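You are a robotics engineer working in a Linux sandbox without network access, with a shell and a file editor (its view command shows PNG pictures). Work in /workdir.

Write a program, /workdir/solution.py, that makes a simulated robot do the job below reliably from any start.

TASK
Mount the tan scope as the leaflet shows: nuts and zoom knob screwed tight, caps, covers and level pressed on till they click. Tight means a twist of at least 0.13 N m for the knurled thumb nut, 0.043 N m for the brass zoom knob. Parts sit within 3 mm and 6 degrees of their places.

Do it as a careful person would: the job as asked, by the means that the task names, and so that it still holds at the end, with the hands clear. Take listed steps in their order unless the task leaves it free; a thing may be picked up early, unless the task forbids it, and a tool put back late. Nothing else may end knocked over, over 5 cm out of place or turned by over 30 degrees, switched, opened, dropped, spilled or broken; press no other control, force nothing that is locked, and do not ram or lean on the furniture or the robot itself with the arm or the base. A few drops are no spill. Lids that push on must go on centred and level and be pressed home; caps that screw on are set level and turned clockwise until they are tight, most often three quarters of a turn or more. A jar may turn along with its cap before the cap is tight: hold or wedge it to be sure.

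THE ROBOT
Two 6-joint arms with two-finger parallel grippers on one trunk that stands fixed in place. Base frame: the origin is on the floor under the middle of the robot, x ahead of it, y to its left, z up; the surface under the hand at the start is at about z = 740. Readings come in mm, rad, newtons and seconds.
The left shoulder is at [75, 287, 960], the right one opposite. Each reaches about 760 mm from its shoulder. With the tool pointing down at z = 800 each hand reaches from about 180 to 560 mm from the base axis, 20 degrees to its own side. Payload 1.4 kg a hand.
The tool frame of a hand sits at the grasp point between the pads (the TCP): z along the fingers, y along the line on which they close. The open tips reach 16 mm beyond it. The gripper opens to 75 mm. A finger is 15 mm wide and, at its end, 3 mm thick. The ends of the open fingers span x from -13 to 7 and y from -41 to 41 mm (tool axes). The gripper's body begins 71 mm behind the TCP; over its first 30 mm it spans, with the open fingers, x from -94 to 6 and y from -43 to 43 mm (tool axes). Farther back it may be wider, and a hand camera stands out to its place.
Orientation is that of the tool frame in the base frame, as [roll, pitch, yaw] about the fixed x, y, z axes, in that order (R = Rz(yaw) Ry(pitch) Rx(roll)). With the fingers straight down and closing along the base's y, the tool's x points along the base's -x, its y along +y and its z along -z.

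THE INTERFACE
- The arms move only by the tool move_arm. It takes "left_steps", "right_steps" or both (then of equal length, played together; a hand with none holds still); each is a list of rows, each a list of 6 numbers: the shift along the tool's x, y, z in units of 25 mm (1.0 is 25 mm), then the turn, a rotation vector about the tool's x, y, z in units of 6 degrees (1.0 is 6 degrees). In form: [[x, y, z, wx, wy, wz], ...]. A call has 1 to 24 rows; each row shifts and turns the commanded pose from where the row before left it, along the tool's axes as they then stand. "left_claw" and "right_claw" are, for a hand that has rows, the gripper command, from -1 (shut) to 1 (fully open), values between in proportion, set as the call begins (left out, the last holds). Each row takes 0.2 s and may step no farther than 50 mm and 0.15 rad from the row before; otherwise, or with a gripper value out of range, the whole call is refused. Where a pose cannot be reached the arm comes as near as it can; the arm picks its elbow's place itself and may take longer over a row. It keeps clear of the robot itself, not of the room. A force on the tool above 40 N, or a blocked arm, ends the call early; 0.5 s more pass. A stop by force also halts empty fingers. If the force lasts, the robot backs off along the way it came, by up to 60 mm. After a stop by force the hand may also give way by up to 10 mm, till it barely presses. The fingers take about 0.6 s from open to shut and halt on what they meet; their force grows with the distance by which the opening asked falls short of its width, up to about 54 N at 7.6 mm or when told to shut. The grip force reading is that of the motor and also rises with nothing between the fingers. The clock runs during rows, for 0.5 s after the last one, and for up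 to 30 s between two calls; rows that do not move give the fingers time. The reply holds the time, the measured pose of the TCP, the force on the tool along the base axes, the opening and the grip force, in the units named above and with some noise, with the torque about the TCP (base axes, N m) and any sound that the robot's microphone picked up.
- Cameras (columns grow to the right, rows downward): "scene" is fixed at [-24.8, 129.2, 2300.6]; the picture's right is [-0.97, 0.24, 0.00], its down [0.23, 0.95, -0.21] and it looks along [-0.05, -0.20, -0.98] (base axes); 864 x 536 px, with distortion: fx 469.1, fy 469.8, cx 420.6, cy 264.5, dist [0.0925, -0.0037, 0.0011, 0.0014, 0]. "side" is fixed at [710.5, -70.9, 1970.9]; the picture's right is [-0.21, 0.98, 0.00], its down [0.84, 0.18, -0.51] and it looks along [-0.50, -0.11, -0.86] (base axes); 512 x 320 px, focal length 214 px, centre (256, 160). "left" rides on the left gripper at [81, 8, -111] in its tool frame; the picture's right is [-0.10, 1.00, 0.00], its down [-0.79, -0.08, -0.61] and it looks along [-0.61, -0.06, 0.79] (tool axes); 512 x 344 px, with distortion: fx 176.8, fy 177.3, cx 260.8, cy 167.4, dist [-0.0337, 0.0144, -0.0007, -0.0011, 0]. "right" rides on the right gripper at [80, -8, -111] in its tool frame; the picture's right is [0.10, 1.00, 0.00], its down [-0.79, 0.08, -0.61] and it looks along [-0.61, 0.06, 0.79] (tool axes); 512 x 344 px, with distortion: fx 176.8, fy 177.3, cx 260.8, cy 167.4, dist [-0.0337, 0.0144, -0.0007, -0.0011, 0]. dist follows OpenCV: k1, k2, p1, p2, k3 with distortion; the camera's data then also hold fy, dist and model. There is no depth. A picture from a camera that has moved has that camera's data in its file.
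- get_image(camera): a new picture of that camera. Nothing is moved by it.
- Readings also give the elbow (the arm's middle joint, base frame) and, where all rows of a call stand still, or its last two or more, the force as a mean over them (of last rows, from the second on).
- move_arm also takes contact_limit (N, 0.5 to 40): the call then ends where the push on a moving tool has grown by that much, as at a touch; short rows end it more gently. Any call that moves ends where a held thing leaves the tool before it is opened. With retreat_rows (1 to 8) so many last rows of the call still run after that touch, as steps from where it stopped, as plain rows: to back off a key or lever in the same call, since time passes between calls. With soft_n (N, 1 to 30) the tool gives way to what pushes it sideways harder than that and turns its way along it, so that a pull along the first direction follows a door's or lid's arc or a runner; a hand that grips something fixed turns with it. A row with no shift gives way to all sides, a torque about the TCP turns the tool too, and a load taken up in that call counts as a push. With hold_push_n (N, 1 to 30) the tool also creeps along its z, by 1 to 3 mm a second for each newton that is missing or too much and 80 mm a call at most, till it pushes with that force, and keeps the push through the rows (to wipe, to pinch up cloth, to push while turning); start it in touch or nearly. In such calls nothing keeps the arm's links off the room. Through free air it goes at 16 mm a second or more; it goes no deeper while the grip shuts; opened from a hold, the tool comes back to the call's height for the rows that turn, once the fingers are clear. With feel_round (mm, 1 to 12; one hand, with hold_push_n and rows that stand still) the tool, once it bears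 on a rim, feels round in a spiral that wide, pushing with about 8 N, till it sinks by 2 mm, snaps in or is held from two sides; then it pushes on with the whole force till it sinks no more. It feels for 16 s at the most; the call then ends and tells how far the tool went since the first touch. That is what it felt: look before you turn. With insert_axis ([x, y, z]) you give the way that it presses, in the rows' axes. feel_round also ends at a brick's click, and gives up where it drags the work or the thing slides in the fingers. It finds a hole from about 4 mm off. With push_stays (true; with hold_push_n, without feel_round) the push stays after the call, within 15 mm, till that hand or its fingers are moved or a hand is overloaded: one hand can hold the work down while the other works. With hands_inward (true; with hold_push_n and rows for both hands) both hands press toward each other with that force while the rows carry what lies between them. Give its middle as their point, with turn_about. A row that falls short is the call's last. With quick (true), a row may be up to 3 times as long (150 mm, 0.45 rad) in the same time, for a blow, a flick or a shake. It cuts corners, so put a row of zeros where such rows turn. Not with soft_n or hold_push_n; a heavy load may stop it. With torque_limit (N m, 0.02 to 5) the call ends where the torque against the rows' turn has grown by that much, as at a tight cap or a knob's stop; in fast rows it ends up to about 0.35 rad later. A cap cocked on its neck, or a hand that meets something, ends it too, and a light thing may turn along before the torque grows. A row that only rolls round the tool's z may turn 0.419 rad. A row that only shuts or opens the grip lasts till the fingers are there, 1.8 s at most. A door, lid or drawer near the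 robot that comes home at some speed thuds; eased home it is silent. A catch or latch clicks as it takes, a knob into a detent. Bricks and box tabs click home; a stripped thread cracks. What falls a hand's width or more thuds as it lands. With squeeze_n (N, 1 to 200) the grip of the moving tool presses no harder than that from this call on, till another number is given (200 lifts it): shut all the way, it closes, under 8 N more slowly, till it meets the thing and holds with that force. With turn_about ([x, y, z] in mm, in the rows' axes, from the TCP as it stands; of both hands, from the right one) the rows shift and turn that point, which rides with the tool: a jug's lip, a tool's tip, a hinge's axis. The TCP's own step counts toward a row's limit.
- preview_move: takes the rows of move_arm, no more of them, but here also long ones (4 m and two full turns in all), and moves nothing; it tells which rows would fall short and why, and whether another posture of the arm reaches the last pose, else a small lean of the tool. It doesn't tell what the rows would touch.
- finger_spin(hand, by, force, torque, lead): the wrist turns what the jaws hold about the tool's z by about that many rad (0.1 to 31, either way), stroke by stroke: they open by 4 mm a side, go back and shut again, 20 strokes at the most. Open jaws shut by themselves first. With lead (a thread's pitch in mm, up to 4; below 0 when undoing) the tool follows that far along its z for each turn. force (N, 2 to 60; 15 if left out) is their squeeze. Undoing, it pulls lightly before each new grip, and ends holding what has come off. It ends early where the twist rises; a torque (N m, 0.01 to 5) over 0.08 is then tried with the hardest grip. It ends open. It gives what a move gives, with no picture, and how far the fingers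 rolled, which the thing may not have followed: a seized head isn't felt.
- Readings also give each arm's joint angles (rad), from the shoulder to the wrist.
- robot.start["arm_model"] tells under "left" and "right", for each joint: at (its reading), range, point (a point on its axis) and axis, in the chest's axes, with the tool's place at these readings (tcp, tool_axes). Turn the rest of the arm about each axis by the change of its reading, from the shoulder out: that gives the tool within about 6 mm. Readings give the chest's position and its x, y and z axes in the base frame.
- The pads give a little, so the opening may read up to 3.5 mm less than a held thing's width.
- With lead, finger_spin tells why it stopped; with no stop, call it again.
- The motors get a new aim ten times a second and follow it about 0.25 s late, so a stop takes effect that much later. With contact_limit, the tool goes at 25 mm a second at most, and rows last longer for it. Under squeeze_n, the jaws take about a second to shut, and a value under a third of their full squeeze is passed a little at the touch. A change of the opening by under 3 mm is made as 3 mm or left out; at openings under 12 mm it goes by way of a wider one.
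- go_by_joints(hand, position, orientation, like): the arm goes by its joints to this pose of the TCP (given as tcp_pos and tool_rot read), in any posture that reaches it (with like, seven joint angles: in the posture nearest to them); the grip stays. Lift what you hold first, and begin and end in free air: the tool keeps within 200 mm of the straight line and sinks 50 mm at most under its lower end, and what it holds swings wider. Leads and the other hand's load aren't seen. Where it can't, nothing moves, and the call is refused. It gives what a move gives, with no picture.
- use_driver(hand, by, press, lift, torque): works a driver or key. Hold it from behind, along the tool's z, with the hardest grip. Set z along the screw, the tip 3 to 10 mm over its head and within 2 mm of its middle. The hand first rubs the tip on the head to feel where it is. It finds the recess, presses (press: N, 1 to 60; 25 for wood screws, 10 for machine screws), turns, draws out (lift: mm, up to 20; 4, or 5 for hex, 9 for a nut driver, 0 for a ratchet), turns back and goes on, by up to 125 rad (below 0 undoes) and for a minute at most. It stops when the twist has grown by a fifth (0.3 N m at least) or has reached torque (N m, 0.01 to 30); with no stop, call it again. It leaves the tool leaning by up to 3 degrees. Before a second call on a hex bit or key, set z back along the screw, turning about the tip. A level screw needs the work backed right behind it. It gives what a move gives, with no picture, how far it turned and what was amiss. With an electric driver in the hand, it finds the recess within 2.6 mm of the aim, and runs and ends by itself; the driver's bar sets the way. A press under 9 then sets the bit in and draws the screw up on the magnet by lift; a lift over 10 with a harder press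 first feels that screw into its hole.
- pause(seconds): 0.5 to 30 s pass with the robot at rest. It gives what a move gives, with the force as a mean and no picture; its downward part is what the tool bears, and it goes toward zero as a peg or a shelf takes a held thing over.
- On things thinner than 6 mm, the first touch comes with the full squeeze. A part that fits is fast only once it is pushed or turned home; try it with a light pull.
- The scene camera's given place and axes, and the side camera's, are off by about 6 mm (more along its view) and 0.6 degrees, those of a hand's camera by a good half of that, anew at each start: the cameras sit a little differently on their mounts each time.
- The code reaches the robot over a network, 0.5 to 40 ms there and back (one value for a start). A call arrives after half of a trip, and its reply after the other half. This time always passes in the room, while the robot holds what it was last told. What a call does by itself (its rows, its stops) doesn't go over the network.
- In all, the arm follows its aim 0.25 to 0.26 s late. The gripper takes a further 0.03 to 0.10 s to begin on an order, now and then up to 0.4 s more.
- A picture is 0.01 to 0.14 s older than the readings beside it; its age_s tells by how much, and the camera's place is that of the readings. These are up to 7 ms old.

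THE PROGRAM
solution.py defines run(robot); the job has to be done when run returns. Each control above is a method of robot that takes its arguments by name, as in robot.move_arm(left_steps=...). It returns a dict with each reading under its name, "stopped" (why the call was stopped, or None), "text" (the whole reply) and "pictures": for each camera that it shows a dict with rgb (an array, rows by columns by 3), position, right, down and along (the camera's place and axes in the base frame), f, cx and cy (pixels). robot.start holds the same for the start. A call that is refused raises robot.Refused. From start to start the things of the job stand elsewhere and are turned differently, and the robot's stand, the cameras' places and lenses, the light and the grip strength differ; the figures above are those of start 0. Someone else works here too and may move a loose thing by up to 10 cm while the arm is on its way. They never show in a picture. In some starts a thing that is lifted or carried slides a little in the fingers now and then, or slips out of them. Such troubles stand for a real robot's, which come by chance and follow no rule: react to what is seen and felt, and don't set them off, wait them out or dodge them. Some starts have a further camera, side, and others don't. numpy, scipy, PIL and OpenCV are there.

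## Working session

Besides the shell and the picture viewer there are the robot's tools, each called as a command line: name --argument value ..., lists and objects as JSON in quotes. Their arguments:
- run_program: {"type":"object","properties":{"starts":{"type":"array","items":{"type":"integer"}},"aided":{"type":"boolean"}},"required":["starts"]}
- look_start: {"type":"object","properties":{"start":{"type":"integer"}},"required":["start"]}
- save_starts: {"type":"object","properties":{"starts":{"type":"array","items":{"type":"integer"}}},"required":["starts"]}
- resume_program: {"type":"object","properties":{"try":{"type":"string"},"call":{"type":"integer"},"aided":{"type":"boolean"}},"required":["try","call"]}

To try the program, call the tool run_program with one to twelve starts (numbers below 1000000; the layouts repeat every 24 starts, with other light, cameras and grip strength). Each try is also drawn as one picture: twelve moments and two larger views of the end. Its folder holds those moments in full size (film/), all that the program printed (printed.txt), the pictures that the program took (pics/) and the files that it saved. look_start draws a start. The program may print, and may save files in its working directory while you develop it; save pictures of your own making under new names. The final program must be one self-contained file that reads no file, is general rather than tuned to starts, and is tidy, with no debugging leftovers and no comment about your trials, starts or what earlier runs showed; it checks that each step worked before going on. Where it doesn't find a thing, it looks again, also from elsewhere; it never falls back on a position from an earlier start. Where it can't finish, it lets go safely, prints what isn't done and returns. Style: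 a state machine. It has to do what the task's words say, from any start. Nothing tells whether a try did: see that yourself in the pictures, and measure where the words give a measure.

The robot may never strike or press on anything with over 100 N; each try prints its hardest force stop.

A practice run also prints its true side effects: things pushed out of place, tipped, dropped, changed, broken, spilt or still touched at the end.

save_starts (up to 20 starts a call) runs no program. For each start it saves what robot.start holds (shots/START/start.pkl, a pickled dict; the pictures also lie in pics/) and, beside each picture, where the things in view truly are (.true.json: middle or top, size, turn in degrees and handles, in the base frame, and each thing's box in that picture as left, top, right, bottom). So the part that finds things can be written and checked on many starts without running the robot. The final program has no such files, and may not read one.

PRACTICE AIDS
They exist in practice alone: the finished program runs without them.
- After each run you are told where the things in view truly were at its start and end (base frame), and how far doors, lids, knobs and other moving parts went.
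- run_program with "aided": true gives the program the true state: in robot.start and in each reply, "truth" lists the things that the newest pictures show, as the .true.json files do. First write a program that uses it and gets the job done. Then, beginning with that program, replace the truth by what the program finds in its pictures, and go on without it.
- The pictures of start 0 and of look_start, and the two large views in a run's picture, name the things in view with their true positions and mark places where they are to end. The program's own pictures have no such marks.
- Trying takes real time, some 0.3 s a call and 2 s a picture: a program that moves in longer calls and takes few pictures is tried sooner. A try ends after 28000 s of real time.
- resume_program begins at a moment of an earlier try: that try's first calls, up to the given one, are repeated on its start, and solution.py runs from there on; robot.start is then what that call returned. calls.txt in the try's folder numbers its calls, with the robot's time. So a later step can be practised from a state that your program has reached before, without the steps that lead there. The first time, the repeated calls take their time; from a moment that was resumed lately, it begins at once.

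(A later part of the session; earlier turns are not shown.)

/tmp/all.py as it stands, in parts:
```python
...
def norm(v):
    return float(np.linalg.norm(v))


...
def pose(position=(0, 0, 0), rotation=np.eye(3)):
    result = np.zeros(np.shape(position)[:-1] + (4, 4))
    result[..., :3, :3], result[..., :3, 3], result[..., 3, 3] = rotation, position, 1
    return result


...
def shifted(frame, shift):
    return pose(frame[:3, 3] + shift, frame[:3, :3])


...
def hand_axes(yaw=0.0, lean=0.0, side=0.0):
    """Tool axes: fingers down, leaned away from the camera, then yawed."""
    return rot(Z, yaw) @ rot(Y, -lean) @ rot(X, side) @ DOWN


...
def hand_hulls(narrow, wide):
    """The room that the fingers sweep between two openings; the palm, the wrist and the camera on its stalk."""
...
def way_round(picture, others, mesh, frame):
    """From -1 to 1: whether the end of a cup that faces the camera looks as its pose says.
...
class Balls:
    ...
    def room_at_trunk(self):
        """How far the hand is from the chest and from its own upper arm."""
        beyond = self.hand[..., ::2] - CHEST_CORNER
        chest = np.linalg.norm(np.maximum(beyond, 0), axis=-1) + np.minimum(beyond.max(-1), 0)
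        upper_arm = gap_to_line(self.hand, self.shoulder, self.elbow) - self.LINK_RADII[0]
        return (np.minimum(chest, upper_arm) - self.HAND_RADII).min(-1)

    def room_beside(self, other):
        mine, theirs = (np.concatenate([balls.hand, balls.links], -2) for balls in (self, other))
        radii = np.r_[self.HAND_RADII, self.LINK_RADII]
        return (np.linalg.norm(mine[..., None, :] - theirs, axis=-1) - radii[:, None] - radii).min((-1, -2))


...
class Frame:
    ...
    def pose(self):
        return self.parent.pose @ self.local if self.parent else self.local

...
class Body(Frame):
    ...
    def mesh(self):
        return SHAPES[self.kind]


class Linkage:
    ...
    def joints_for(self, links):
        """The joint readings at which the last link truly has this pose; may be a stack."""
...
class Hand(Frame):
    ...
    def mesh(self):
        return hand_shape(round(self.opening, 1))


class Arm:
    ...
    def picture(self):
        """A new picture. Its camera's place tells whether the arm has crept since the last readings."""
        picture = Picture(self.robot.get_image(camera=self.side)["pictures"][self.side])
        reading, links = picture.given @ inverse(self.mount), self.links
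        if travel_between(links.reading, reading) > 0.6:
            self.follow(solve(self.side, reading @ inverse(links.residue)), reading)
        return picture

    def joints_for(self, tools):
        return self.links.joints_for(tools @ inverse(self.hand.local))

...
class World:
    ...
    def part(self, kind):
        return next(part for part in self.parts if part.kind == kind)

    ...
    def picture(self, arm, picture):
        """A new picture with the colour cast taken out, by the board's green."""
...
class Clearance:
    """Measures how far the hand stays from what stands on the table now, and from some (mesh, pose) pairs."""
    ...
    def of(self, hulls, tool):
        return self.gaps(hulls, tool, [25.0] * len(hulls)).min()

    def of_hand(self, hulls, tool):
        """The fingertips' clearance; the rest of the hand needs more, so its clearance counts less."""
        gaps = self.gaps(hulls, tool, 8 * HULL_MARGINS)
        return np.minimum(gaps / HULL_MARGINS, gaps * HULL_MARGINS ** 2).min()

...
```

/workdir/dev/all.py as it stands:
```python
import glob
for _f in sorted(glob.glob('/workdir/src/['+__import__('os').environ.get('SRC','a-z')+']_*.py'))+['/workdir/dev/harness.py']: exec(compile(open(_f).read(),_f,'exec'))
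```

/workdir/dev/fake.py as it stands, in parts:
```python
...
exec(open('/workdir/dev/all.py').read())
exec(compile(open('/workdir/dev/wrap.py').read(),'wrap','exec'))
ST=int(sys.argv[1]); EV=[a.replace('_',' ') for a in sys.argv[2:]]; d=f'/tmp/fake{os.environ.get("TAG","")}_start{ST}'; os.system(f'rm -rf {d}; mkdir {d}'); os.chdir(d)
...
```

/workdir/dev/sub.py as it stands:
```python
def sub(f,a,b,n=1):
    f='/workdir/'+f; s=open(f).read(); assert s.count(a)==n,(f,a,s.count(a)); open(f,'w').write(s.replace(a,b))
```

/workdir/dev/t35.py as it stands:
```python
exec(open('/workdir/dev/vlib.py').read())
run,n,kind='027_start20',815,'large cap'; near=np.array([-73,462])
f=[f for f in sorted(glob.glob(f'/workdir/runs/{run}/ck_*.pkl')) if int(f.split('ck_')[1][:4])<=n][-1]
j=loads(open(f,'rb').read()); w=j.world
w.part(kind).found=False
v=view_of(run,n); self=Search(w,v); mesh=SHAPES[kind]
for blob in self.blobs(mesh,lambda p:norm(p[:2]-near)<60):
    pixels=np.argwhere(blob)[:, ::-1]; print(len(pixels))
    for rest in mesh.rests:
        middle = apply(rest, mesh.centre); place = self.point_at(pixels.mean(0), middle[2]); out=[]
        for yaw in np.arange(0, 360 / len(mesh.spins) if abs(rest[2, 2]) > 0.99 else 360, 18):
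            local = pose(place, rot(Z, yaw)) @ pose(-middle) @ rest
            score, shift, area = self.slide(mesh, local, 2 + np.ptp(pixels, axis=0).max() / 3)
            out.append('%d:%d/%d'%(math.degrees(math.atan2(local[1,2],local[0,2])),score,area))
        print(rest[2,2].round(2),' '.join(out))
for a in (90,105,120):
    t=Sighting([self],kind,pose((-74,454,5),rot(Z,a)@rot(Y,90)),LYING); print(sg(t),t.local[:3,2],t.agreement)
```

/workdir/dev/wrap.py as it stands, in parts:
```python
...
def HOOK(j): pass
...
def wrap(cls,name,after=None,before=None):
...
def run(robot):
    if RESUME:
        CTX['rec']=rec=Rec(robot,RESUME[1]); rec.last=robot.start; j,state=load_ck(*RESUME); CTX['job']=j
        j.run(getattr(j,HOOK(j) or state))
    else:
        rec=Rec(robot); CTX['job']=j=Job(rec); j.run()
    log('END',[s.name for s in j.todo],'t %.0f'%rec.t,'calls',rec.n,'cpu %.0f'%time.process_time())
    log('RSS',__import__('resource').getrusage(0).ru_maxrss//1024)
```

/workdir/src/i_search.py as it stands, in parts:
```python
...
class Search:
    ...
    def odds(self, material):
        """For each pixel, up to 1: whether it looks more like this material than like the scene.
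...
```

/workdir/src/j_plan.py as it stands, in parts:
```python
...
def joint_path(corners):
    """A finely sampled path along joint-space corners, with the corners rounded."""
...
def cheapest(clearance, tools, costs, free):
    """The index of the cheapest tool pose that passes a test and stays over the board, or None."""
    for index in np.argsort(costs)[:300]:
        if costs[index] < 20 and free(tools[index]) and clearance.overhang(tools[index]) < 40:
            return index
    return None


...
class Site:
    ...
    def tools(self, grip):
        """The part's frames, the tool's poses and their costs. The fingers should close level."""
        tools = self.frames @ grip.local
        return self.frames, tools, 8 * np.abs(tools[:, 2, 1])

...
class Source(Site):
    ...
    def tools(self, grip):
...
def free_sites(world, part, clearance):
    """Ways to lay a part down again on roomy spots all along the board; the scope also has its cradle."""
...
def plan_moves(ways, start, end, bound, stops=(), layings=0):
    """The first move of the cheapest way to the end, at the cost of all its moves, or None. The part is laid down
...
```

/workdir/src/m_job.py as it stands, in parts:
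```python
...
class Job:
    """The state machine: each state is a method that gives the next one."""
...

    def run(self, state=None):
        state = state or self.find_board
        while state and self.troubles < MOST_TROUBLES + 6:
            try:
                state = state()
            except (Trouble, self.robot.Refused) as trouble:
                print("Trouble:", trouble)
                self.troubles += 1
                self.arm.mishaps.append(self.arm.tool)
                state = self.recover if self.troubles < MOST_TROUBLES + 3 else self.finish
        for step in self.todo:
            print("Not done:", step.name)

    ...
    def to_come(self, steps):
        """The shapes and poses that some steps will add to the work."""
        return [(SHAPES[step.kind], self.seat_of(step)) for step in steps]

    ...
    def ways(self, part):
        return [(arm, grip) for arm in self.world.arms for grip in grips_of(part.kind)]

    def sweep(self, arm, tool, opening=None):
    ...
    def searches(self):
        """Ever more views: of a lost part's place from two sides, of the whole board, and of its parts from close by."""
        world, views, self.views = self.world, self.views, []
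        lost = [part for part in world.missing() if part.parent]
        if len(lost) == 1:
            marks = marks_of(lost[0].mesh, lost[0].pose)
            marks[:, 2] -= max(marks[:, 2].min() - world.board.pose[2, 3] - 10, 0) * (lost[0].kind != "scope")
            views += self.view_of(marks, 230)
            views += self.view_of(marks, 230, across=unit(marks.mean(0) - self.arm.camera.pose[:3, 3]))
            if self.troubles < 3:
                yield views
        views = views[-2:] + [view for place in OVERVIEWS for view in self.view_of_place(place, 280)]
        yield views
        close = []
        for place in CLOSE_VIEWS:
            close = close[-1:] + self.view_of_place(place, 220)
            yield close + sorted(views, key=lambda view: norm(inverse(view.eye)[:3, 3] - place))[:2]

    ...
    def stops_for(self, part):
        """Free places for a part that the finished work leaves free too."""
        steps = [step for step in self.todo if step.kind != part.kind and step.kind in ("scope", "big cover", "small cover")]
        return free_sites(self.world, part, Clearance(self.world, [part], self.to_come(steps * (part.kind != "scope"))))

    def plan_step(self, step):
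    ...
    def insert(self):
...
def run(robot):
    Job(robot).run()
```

```bash
cd /workdir && grep -n "agreement" src/*.py; sed -n '1847p;2702p;2769p' /tmp/all.py; awk 'length>120{print FILENAME": "FNR": "length}' src/*.py; cat dev/sub.py; cat dev/harness.py | head -80
```

```text
src/i_search.py:182:            self.agreement = sum(way_round(search.picture, search.scene, mesh, search.eye @ local)
src/i_search.py:184:            if self.agreement > (-0.1 if spread is LYING or spread is PROPPED else -0.7):
            needs = np.minimum(needs, rooms[:, [end]] - 3 + 0.1 * np.linalg.norm(tools[:, :3, 3] - tools[end, :3, 3], axis=1))
                arm.sweep(joint_path([arm.links.joints, arm.joints_for(pose((300, 190 * arm.sign, 1080), hand_axes(0, lean)))]))
                    move = plan_moves(self.ways(part), source, seat, bound if plan else 30 + 10 * layings, stops or (), layings)
src/i_search.py: 36: 123
src/i_search.py: 133: 124
src/i_search.py: 191: 124
src/j_plan.py: 43: 123
src/j_plan.py: 46: 126
src/j_plan.py: 143: 121
src/m_job.py: 145: 128
src/m_job.py: 151: 121
src/m_job.py: 200: 125
src/m_job.py: 212: 128
def sub(f,a,b,n=1):
    f='/workdir/'+f; s=open(f).read(); assert s.count(a)==n,(f,a,s.count(a)); open(f,'w').write(s.replace(a,b))
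# development harness: logging, checkpoints, truth helpers
import pickle, sys, time, os, json, glob, traceback
np.set_printoptions(precision=2, suppress=True, linewidth=200)
LOGF=None; CAP=2300
def log(*a):
    global LOGF
    if LOGF is None: LOGF=open('log.txt','a')
    print(*a,file=LOGF,flush=True)
class Rec:
    "wraps the robot: counts and stores calls"
    def __init__(s,robot,n=0): s.r=robot; s.start=robot.start; s.Refused=robot.Refused; s.n=n; s.truth=robot.start.get('truth'); s.f=open('calls.pkl','ab'); s.t=robot.start.get('time_s',0); s.put('start',{},robot.start)
    def put(s,name,kw,d):
        d=dict(d)
        if name=='start' and 'pictures' in d: d['pictures']={k:v for k,v in d['pictures'].items() if k in('left','right')}
        elif d.get('pictures'): d['pictures']={k:{a:b for a,b in v.items() if a!='rgb'} for k,v in d['pictures'].items()}
        pickle.dump((s.n,name,kw,d),s.f); s.f.flush()
    def __getattr__(s,name):
        if name.startswith('__'): raise AttributeError(name)
        def call(**kw):
            if s.n>CAP: raise SystemError('call cap')
            s.n+=1; d=getattr(s.r,name)(**kw); s.put(name,kw,d); s.t=d.get('time_s',s.t)
            if d.get('truth'): s.truth=d['truth']
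            if 'time_s' in d: s.last=d
            return d
        return call
    def __reduce__(s): return (int,(s.n,))
def calls(run):
    f=open(f'/workdir/runs/{run}/calls.pkl','rb'); out=[]
    while True:
        try: out.append(pickle.load(f))
        except EOFError: return out
import io
class _P(pickle.Pickler):
    def persistent_id(s,o):
        if isinstance(o,type) and o.__name__ in globals() and globals()[o.__name__] is o and o.__module__==__name__: return o.__name__
class _U(pickle.Unpickler):
    def persistent_load(s,p): return globals()[p]
def dumps(o): b=io.BytesIO(); _P(b).dump(o); return b.getvalue()
def loads(b): return _U(io.BytesIO(b)).load()
def checkpoint(rec,obj,tag):
    open(f'ck_{tag}.pkl','wb').write(dumps((rec.n,obj))); log('CK',tag,'call',rec.n,'t',rec.t)
def restore(robot,run,tag):
    n,obj=loads(open(glob.glob(f'/workdir/runs/{run}*/ck_{tag}.pkl')[0],'rb').read())
    rec=Rec(robot,n); w=getattr(obj,'world',obj)
    for a in w.arms: a.robot=rec
    return rec,obj
TN={'tan scope':'scope','plain ring strap':'plain strap','ring strap with red seat':'red strap','knurled thumb nut':'nut','red spirit level':'level','brass zoom knob':'knob','large turret cap':'large cap','small turret cap':'small cap','big lens cover':'big cover','small lens cover':'small cover'}
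def alltruth(start):
    seen={}
    for f in glob.glob(f'/workdir/shots/{start%24}/pics/*.true.json'):
        for t in json.load(open(f))['things']: seen[(t['name'],tuple(t['centre']))]=t
    return [seen[k] for k in sorted(seen)]
def truth_pose(t):
    n,c,yaw=TN.get(t['name']),np.array(t['centre']),t['yaw']
    if n=='scope': return pose([c[0]+.3,c[1]+.3,786.4])
    if n in('plain strap','red strap','level') and t['tilt']>60: return pose(c,rot(Z,yaw+90)@rot(X,90))@pose(-SHAPES[n].centre)
    if n=='large cap' and t['tilt']>60: return pose(c,rot(Z,yaw)@rot(X,90))
    if n=='plain strap': return pose(c-[0,0,10],rot(Z,yaw+90))
    if n=='red strap': return pose(c-[0,0,13.3],rot(Z,yaw+90))
    if n=='level': return pose(c-[0,0,9.3],rot(Z,yaw+90))
    if n in('knob','large cap'): return pose(c)
    if n=='small cap': return pose(c,rot(Y,-90))
    if n=='big cover': return pose(c,rot(X,90))
    if n=='small cover': return pose(c,rot(X,-90))
    if n=='nut': return pose(c+[0,0,.3],rot(Z,yaw+90)@rot(Y,90))
def seed(w,things):
    B=[t for t in things if t['name']=='green work board'][0]['centre']
    w.board.set(None,pose([B[0],B[1],752]),spreads((3,3,.5),.05))
    for t in things:
        k=TN.get(t['name'])
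        if k:
            p=next(p for p in w.parts if p.kind==k and not p.found); p.found=True
            p.set(w.board,inverse(w.board.pose)@truth_pose(t),spreads((1,1,.3),(.5,.5,2)))
def overlay(w,arm,pic,sc=2,crop=(0,0,512,250),g=.7):
    sn=w.scene(arm); E=Edges(pic,sn,[i for i,b in enumerate(w.bodies()) if b.kind!='table'],3,1.5 if sc>2 else 2.5)
    im=(255*(pic.rgb[crop[1]:crop[3],crop[0]:crop[2],::-1]/255)**g).astype(np.uint8); im=cv2.resize(im,None,fx=sc,fy=sc,interpolation=cv2.INTER_CUBIC)
    if len(E.flat):
        m,c=E.match(np.zeros(len(E.flat)),1.5)
        for p,cc,mm in zip((pic.pixels(E.flat)-crop[:2]+.5)*sc-.5,c,m): cv2.circle(im,(int(round(p[0])),int(round(p[1]))),0 if sc<4 else 1,(0,255,0) if cc>.3 and abs(mm)<.7 else (0,0,255),-1)
    return im[::-1,::-1].copy()
```

```bash
cd /workdir && cat src/i_search.py; sed -n 36,50p src/j_plan.py; sed -n 140,146p src/j_plan.py; grep -rn "agreement" dev/*.py | cut -c1-120
```

```text
# ---------------------------------------------------------------------------
# Finding parts: whatever the known scene doesn't explain is matched against their shapes
# ---------------------------------------------------------------------------

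# How the board's stands hold some of the parts. These are only the first guesses to be tested.
ON_STANDS = {
    "scope": pose((110, 215, 34.4)),
    "knob": pose((-20, -370, 24)),
    "small cap": pose((-70, 281, 14), rot(Y, -90)),
    "big cover": pose((-74, -164, 29), rot(X, 90)),
    "small cover": pose((-59, 364, 23.6), rot(X, -90)),
}
STANDING = spreads((2, 2, 0.5), (1, 1, 2))
VIEW_ERROR = np.diag(spreads(0.7, 0.7) ** 2)


def grown(mask, pixels):
    return cv2.dilate(np.uint8(mask), np.ones((2 * pixels + 1,) * 2)) > 0


def usualness(mesh, local):
    """Most parts stand upright and nuts lie flat; another attitude has to fit clearly better."""
    usual = 90 if mesh is SHAPES["nut"] else 0
    return 1.0 if abs(angle_between(local[:3, 2], Z) - usual) < 4 else 0.85


class Search:
    """One view, set against the scene without some of its parts."""

    def __init__(self, world, view, without=()):
        self.world, self.picture, self.eye = world, view.picture, view.eye
        picture, self.camera = view.picture, inverse(view.eye)[:3, 3]
        self.tones = tone(picture.opponent)
        # Colours bleed across edges, which tints thin dark things.
        contrast = cv2.morphologyEx(picture.opponent[..., 1:], cv2.MORPH_GRADIENT, np.ones((7, 7)))
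        self.bleed = 0.3 * np.linalg.norm(contrast, axis=-1) / np.exp(self.tones[..., 0]) * (picture.opponent[..., 0] < 60)
        self.flat = np.float32(picture.flat(np.moveaxis(np.mgrid[:picture.height, :picture.width][::-1], 0, -1)))
        self.scene = [(body.mesh, self.eye @ world.on_board(body))
                      for body in world.fixtures + world.resting() if body not in without] + view.moving
        coarse = self.flat[::2, ::2]
        self.depth, owner, material = (
            np.kron(np.float32(value).reshape(coarse.shape[:2]), np.ones((2, 2), "f"))[:picture.height, :picture.width]
            for value in cast(self.scene, coarse.reshape(-1, 2))[:3])
        self.background = np.where(owner < 0, np.inf, -np.inf)
        for index in np.unique(material).astype(int):
            near = grown(material == index, 2)
            self.background[near] = np.maximum(self.background[near], self.likelihood(index, near))
        self.on_table = (owner >= 0) & (owner < len(world.fixtures))
        self.known_odds = {}

    def likelihood(self, material, window=...):
        return likelihood(self.tones[window], material, self.bleed[window] * (PALETTE[material, 0] < 50))

    def odds(self, material):
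        """For each pixel, up to 1: whether it looks more like this material than like the scene.
        Steel may mirror the scene, so less speaks against it."""
        if material not in self.known_odds:
            rival = np.maximum(self.background, likelihood(tone(PALETTE)[material], material) - 4.5)
            least = -0.55 if material == MATERIAL["steel"] else -1
            self.known_odds[material] = np.float32(np.clip((self.likelihood(material) - rival) / 2.5, least, 1))
        return self.known_odds[material]

    def any_odds(self, mesh, window=...):
        return np.max([self.odds(material)[window] for material in mesh.colours], 0)

    def shows(self, mesh, local):
        middle = apply(self.eye @ local, mesh.centre)
        return middle[2] > 40 and np.abs(flatten(middle)).max() < 1.8 and self.picture.inside(
            self.picture.pixels(flatten(middle)))

    def window(self, mesh, local):
        """The rows and columns that the mesh covers, with a margin."""
        pixels = self.picture.pixels(flatten(apply(self.eye @ local, mesh.vertices)))
        low = np.clip(pixels.min(0) - 5, 0, 1e4).astype(int)
        high = np.clip(pixels.max(0) + 6, 0, 1e4).astype(int)
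        stride = 1 + int(mesh.radius * self.picture.focal[0] / norm(apply(self.eye @ local, mesh.centre)) / 36)
        return slice(low[1], high[1], stride), slice(low[0], high[0], stride)

    def stamp(self, mesh, local, window):
        """The mesh's depth and material at each pixel of a window."""
        flat = self.flat[window]
        depth, _, material, _ = cast([(mesh, self.eye @ local)], flat.reshape(-1, 2))
        return depth.reshape(flat.shape[:2]), material.reshape(flat.shape[:2])

    def refine(self, mesh, local, cover):
        """Fits the mesh's outline near a pose of some covariance. Gives the new pose and covariance, and the fit."""
        axes, frame = both(self.eye), self.eye @ local
        fit = Fit(self.picture, self.scene + [(mesh, frame)], [len(self.scene)], axes @ cover @ axes.T + VIEW_ERROR)
        if fit.good:
            information, pull = fit.softened(fit_bias(mesh, frame) + VIEW_ERROR)
            cover = cover @ np.linalg.inv(np.eye(6) + axes.T @ information @ axes @ cover)
            local = nudged(local, cover @ axes.T @ pull)
        return local, cover, fit

    def count(self, mesh, local):
        """The pixels that speak for the mesh at a pose less those against it, and how many it covers."""
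        if not self.shows(mesh, local):
            return 0.0, 0.0
        window = self.window(mesh, local)
        depth, material = self.stamp(mesh, local, window)
        seen = depth < self.depth[window] + 2
        score = sum(self.odds(index)[window][seen & (material == index)].sum() for index in np.unique(material))
        score -= 0.7 * np.maximum(self.any_odds(mesh, window)[grown(seen, 3) & ~grown(seen, 1)], 0).sum()
        return max(score, -0.3 * seen.sum()) * window[0].step ** 2, seen.sum() * window[0].step ** 2

    def place_of(self, blob):
        return apply(inverse(self.eye), np.median(rays_of(self.flat[blob]) * self.depth[blob][:, None], 0))

    def blobs(self, mesh, region):
        """Masks of unexplained patches that have the mesh's colours and about its size."""
        odd = (cv2.blur(self.any_odds(mesh), (3, 3)) > 0) & self.on_table
        count, labels = cv2.connectedComponents(cv2.morphologyEx(np.uint8(odd), cv2.MORPH_OPEN, np.ones((3, 3))))
        areas = np.bincount(labels[labels > 0], (self.depth[labels > 0] / self.picture.focal[0]) ** 2, count)
        sizes = np.sort(np.ptp(mesh.vertices, axis=0))
        fitting = (areas > 0.25 * sizes[0] * sizes[1]) & (areas < 6 * sizes[1] * sizes[2])
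        masks = (labels == label for label in np.flatnonzero(fitting))
        return [mask for mask in masks if region(self.place_of(mask))]

    def point_at(self, pixel, height):
        """Where a pixel's ray passes a height above the board."""
        ray = rays_of(self.picture.flat(pixel)) @ self.eye[:3, :3]
        return self.camera + ray * (height - self.camera[2]) / ray[2]

    def slide(self, mesh, local, reach):
        """Slides the mesh's image about by some pixels. Gives the best score, its shift and the image's area."""
        window = self.window(mesh, local)
        material, stride = self.stamp(mesh, local, window)[1], window[0].step
        if not material.any():
            return 0, np.zeros(2), 1
        slack = stride * math.ceil(reach / stride)
        rows, columns = (np.clip(part.start - slack + stride * np.arange(size + 2 * slack // stride), 0, limit - 1)
                         for part, size, limit in zip(window, material.shape, self.depth.shape))
        scores = sum(cv2.matchTemplate(self.odds(index)[np.ix_(rows, columns)], np.float32(material == index), cv2.TM_CCORR)
                     for index in np.unique(material[material > 0]))
        shift = np.array(np.unravel_index(scores.argmax(), scores.shape)[::-1]) * stride - slack
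        return scores.max() * stride ** 2, shift, np.count_nonzero(material) * stride ** 2

    def layings(self, mesh, pixels, floor):
        """The best few ways to lay the mesh over a blob's pixels, on a floor of some height."""
        results = []
        for rest in mesh.rests:
            middle = apply(rest, mesh.centre)
            place = self.point_at(pixels.mean(0), floor + middle[2])
            step = 360 / np.clip(round(mesh.radius), 16, 72)
            for yaw in np.arange(0, 360 / len(mesh.spins) if abs(rest[2, 2]) > 0.99 else 360, step):
                local = pose(place, rot(Z, yaw)) @ pose(-middle) @ rest
                score, shift, area = self.slide(mesh, local, 2 + np.ptp(pixels, axis=0).max() / 3)
                if score > 0.15 * area:
                    results.append((score * usualness(mesh, local), local, place, shift))
        best = []
        results.sort(key=lambda result: -result[0])
        for score, local, place, shift in results:
            if score > 0.75 * results[0][0] and all(mesh.turn_between(local, other) > 40 for other in best):
                best.append(shifted(local, self.point_at(pixels.mean(0) + shift, place[2]) - place))
        return best[:4 if mesh.cup else 3]

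    def guesses(self, mesh, region):
        """Poses in which the mesh might lie in a region of the board's frame, each with its spread.
        Near an edge it may lie on either level, or be propped up between them."""
        found = []
        for blob, floor in itertools.product(self.blobs(mesh, region), (-BOARD_THICKNESS, 0, PLATE_TOP)):
            pixels = np.argwhere(blob)[:, ::-1]
            around = self.point_at(pixels.mean(0), floor + 10) + mesh.radius * np.c_[DISC, np.zeros(len(DISC))]
            if floor in self.world.floors(around):
                found += [(local, spread) for local in self.layings(mesh, pixels, floor) for spread in (LYING, PROPPED)
                          if floor in self.world.floors(apply(local, mesh.hull.corners))]
        return found


class Sighting:
    """A part of some kind fitted near a pose to several views, and how well it explains them."""

    def __init__(self, searches, kind, guess, spread):
        mesh = SHAPES[kind]
        searches = sorted((search for search in searches if search.shows(mesh, guess)),
                          key=lambda search: norm(search.camera - guess[:3, 3]))[:3]
        for local in (guess, guess @ UPSIDE_DOWN):
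            cover, fits = np.diag(spread ** 2), []
            for search in searches:
                local, cover, fit = search.refine(mesh, local, cover)
                fits.append(fit)
            self.agreement = sum(way_round(search.picture, search.scene, mesh, search.eye @ local)
                                 for search in searches if mesh.cup)
            if self.agreement > (-0.1 if spread is LYING or spread is PROPPED else -0.7):
                break
        self.kind, self.local, self.spread = kind, local, np.sqrt(np.diag(cover)) + spreads((0.7, 0.7, 0), (0, 0, 1))
        score, area = np.sum([(0, 0)] + [search.count(mesh, local) for search in searches], 0)
        self.share = sum(fit.share * fit.amount for fit in fits) / max(sum(fit.amount for fit in fits), 1)
        self.quality = score / max(area, 1)
        self.merit = score * (0.5 + self.share) * usualness(mesh, local) * (0.92 if spread is PROPPED else 1)
        self.convincing = self.merit > 70 and self.quality + self.share > 0.72 and self.quality > 0.15 and self.share > 0.25


def region_of(world, kind):
    """Tells where a missing part may be: in the work area, or about where it last was."""
    lasts = [world.on_board(part)[:3, 3] for part in world.missing() if part.kind == kind and part.parent]
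    return lambda place: place[0] < 245 and place[1] < 470 or any(norm((place - last)[:2]) < 140 for last in lasts)


def overlap(mesh, frame, other, other_frame):
    """Whether two shapes would take up much the same room."""
    if norm(apply(frame, mesh.centre) - apply(other_frame, other.centre)) > mesh.radius + other.radius:
        return False
    if mesh.radius > other.radius:
        return overlap(other, other_frame, mesh, frame)
    points = apply(inverse(other_frame) @ frame, mesh.cloud)
    if other is SHAPES["scope"]:
        return (np.hypot(points[:, 0], points[:, 2]) < 14).mean() > 0.2
    return (other.hull.gaps(points.T) < 1).mean() > 0.2


def adopt(world, sightings):
    """Gives missing parts the places of the best convincing sightings, as far as those are free."""
    for sighting in sorted(sightings, key=lambda sighting: -sighting.merit):
        part = next((part for part in world.missing() if part.kind == sighting.kind), None)
        if part and sighting.convincing and not any(
                overlap(part.mesh, sighting.local, other.mesh, world.on_board(other)) for other in world.resting()):
            part.set(world.board, sighting.local, sighting.spread)
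            part.found = True


def distinct(mesh, guesses):
    """The guesses, less those that repeat an earlier one."""
    kept = []
    for local, spread in guesses:
        if not any(spread is own and norm(local[:3, 3] - other[:3, 3]) < 3 and mesh.turn_between(local, other) < 14
                   for other, own in kept):
            kept.append((local, spread))
    return kept


def discover(world, views):
    """Looks for the missing parts in some views: on their stands, where they last were, and all over the work area."""
    def kinds():
        return sorted({part.kind for part in world.missing()})

    searches = [Search(world, view) for view in views]
    standing = [Sighting(searches, kind, ON_STANDS[kind], STANDING) for kind in kinds() if kind in ON_STANDS]
    adopt(world, [sighting for sighting in standing if sighting.quality + sighting.share > 0.9])
    if any(sighting.kind not in kinds() for sighting in standing):
        searches.clear()
        searches += [Search(world, view) for view in views if kinds()]
    sightings = standing + [Sighting(searches, part.kind, world.on_board(part), spread)
                            for part in world.missing() if part.parent for spread in (LYING, PROPPED)]
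    for kind in kinds():
        for view, search in zip(views, searches):
            if kind not in view.guesses:
                view.guesses[kind] = search.guesses(SHAPES[kind], region_of(world, kind))
        guesses = distinct(SHAPES[kind], [guess for view in views for guess in view.guesses[kind]])
        fitted = [Sighting(searches, kind, *guess) for guess in guesses]
        sightings += [sighting for sighting in fitted if world.bears(SHAPES[kind], sighting.local)]
    adopt(world, sightings)
    return not kinds()


def confirm(world, view, part):
    """Whether a close view shows the part as it is believed to lie, and no other attitude fits better."""
    search, mesh, local = Search(world, view, [part]), part.mesh, world.on_board(part)
    here = Sighting([search], part.kind, local, spreads(0.7, 1.5))
    if not here.convincing or mesh.turn_between(here.local, local) > 35:
        return False
    if part.kind == "scope":
        return True
    rivals = [Sighting([search], part.kind, *guess)
              for guess in search.guesses(mesh, lambda place: norm((place - local[:3, 3])[:2]) < mesh.radius + 25)]
    return not any(rival.merit > 1.12 * here.merit and mesh.turn_between(rival.local, local) > 35
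                   and overlap(mesh, rival.local, mesh, local) for rival in rivals)


        tools = [shifted(tool, Z * step + way * min(step / 60, 1)) for step in lifts]
        return [joints] + [np.clip(arm.joints_for(above), LOWEST + 0.04, HIGHEST - 0.04) for above in tools]

    def lack(path):
        """By how much a path comes too close to the things, the trunk or the other arm."""
        tools = arm.tool_at(path)
        balls = Balls(arm.side, path, openings[1])
        rooms = np.array([[clearance.of(hulls, tool) for tool in tools], balls.room_at_trunk(), balls.room_beside(beside)])
        needs = np.array([[22], [12 + 2 * arm.shyness(goal)], [50]])
        for end in (0, -1):
            needs = np.minimum(needs, rooms[:, [end]] - 3 + 0.1 * np.linalg.norm(tools[:, :3, 3] - tools[end, :3, 3], axis=1))
        return ((needs - rooms) * [[1], [0.7], [0.2]]).max()

    options = []
    for way, height in itertools.product((0 * X, 50 * X, 80 * arm.sign * Y), (-50, 60, 100, 130, 160, 200, 250)):
    tools, above, costs = (value[costs < 15] for value in (tools, above, costs))
    costs += np.maximum(crowding(arm, tools, 0, others), crowding(arm, above, 0, others))
    clearance = Clearance(world)
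    index = cheapest(clearance, tools, costs, lambda tool: clearance.of_hand(hand_hulls(0, 0), shifted(tool, 6 * Z)) > 3)
    return None if index is None else tools[index]


dev/t32.py:11:        t=Sighting(searches,kind,*g); out.append((t.merit,'%d %s %s a%.1f %s'%(n,'P' if g[1] is PROPPED el
dev/t35.py:17:    t=Sighting([self],kind,pose((-74,454,5),rot(Z,a)@rot(Y,90)),LYING); print(sg(t),t.local[:3,2],t.agreem
```

```bash
cd /workdir && cp -r src bak/src_8 && python3 - <<'E'
import sys; sys.path.insert(0,'dev')
from sub import sub
f='src/i_search.py'
sub(f,'''            self.agreement = sum(way_round(search.picture, search.scene, mesh, search.eye @ local)
                                 for search in searches if mesh.cup)
            if self.agreement >''','''            agreement = sum(way_round(search.picture, search.scene, mesh, search.eye @ local)
                            for search in searches if mesh.cup)
            if agreement >''')
sub(f,'''        self.bleed = 0.3 * np.linalg.norm(contrast, axis=-1) / np.exp(self.tones[..., 0]) * (picture.opponent[..., 0] < 60)
''','''        dark = picture.opponent[..., 0] < 60
        self.bleed = 0.3 * np.linalg.norm(contrast, axis=-1) / np.exp(self.tones[..., 0]) * dark
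''')
sub(f,'''        scores = sum(cv2.matchTemplate(self.odds(index)[np.ix_(rows, columns)], np.float32(material == index), cv2.TM_CCORR)
''','''        around = np.ix_(rows, columns)
        scores = sum(cv2.matchTemplate(self.odds(index)[around], np.float32(material == index), cv2.TM_CCORR)
''')
sub(f,'''        self.convincing = self.merit > 70 and self.quality + self.share > 0.72 and self.quality > 0.15 and self.share > 0.25
''','''        self.convincing = (self.merit > 70 and self.quality + self.share > 0.72
                           and self.quality > 0.15 and self.share > 0.25)
''')
f='src/j_plan.py'
sub(f,'''        rooms = np.array([[clearance.of(hulls, tool) for tool in tools], balls.room_at_trunk(), balls.room_beside(beside)])
''','''        rooms = np.array([[clearance.of(hulls, tool) for tool in tools],
                          balls.room_at_trunk(), balls.room_beside(beside)])
''')
sub(f,'''            needs = np.minimum(needs, rooms[:, [end]] - 3 + 0.1 * np.linalg.norm(tools[:, :3, 3] - tools[end, :3, 3], axis=1))
''','''            distances = np.linalg.norm(tools[:, :3, 3] - tools[end, :3, 3], axis=1)
            needs = np.minimum(needs, rooms[:, [end]] - 3 + 0.1 * distances)
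''')
sub(f,'''    index = cheapest(clearance, tools, costs, lambda tool: clearance.of_hand(hand_hulls(0, 0), shifted(tool, 6 * Z)) > 3)
''','''    index = cheapest(clearance, tools, costs,
                     lambda tool: clearance.of_hand(hand_hulls(0, 0), shifted(tool, 6 * Z)) > 3)
''')
f='src/m_job.py'
sub(f,'''                arm.sweep(joint_path([arm.links.joints, arm.joints_for(pose((300, 190 * arm.sign, 1080), hand_axes(0, lean)))]))
''','''                lookout = pose((300, 190 * arm.sign, 1080), hand_axes(0, lean))
                arm.sweep(joint_path([arm.links.joints, arm.joints_for(lookout)]))
''')
sub(f,'''"""Ever more views: of a lost part's place from two sides, of the whole board, and of its parts from close by."""''','''"""Ever more views: of a lost part's place from two sides, of the whole board, and of it from close by."""''')
sub(f,'''        return free_sites(self.world, part, Clearance(self.world, [part], self.to_come(steps * (part.kind != "scope"))))
''','''        to_come = [] if part.kind == "scope" else self.to_come(steps)
        return free_sites(self.world, part, Clearance(self.world, [part], to_come))
''')
sub(f,'''        steps = [step for step in self.todo if step.kind != part.kind and step.kind in ("scope", "big cover", "small cover")]
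''','''        steps = [step for step in self.todo if step.kind in {"scope", "big cover", "small cover"} - {part.kind}]
''')
sub(f,'''                    move = plan_moves(self.ways(part), source, seat, bound if plan else 30 + 10 * layings, stops or (), layings)
''','''                    limit = bound if plan else 30 + 10 * layings
                    move = plan_moves(self.ways(part), source, seat, limit, stops or (), layings)
''')
sub(f,'''    def run(self, state=None):
        state = state or self.find_board
''','''    def run(self):
        state = self.find_board
''')
sub('dev/wrap.py','''        j.run(getattr(j,HOOK(j) or state))
''','''        _s=getattr(j,HOOK(j) or state); Job.find_board=lambda self:_s; j.run()
''')
E
sed -i 's/,t.agreement//' dev/t35.py; awk 'length>120{print FILENAME": "FNR": "length}' src/*.py; dev/mk.sh dev/wrap.py && export OMP_NUM_THREADS=1 && (timeout 500 python3 dev/fake.py 5 2>&1 | tail -5)
```

```text
/workdir/dev/fake.py:21: RuntimeWarning: invalid value encountered in sin
  im=im*np.where(mat==MATERIAL['hole'],1+.9*nor[:,2]**2+.8*np.sin(dep*1.3),1)[:,None]
```

```bash
cd /workdir && tail -5 dev/fake.py; ls -lt /tmp/fake* -d 2>/dev/null | head -3; for f in $(ls -t /tmp/fake*/log.txt 2>/dev/null | head -1); do tail -3 $f; grep -c TROUBLE $f; done; grep -n "truth" solution.py | cut -c1-100 | head -20
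```

```text
             side+'_joint angles':[sg_*J[0],J[1],0,J[2],J[3],math.pi/2-sg_*J[4],-sg_*J[5]]}
        return out
wrap(Descent,'command',before=lambda d,h,f=0:CTX.update(force=f))
STIFFNESS=STIFFNESS*1e6
run(Fake())
drwxr-xr-x 2 agent agent 12288 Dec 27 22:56 /tmp/fake_start5
drwxr-xr-x 2 agent agent 12288 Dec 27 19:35 /tmp/fake_start13
drwxr-xr-x 2 agent agent 12288 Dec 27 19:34 /tmp/fake_start20
STATE finish - call 826 t 1028 cpu 144
END [] t 1031 calls 827 cpu 144
RSS 162
0
3026:# development harness: logging, checkpoints, truth helpers
3036:    def __init__(s,robot,n=0): s.r=robot; s.start=robot.start; s.Refused=robot.Refused; s.n=n; 
3047:            if d.get('truth'): s.truth=d['truth']
3073:def alltruth(start):
3078:def truth_pose(t):
3098:            p.set(w.board,inverse(w.board.pose)@truth_pose(t),spreads((1,1,.3),(.5,.5,2)))
3112:    "compare found parts with truth things"
3128:def truth_near(w,part):
3129:    rec=w.arms[0].robot; T=rec.truth or []
3148:    if arm.held: log('    held',tw(twist_between(inverse(CTX['job'].move.grip.local),arm.held.l
3161:    log('   cmd',d.arm.robot.n,'h %.1f f %d'%(h,f),'off',d.offset.round(1),'rot',(e[3:]/DEG).ro
3164:def a_stroke(r,b,dt,t,firm,look): log('   stroke',t.arm.robot.n,'firm' if firm else '','stop' i
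3171:def a_conf(r,b,dt,w,view,part): CTX['conf']=0; log('  confirm',part.kind,r,part.found,truth_nea
3174:    log('  discover',len(views),r,[p.kind for p in parts if not p.found],'%.1fs'%dt,'|',audit(w
3190:    p=j.part; log('  released',p.kind,truth_near(j.world,p))
3195:    s=j.todo[0]; p=j.mounted[s]; log('  tightened',apply(inverse(j.seat_of(s)),p.pose[:3,3]).ro
```

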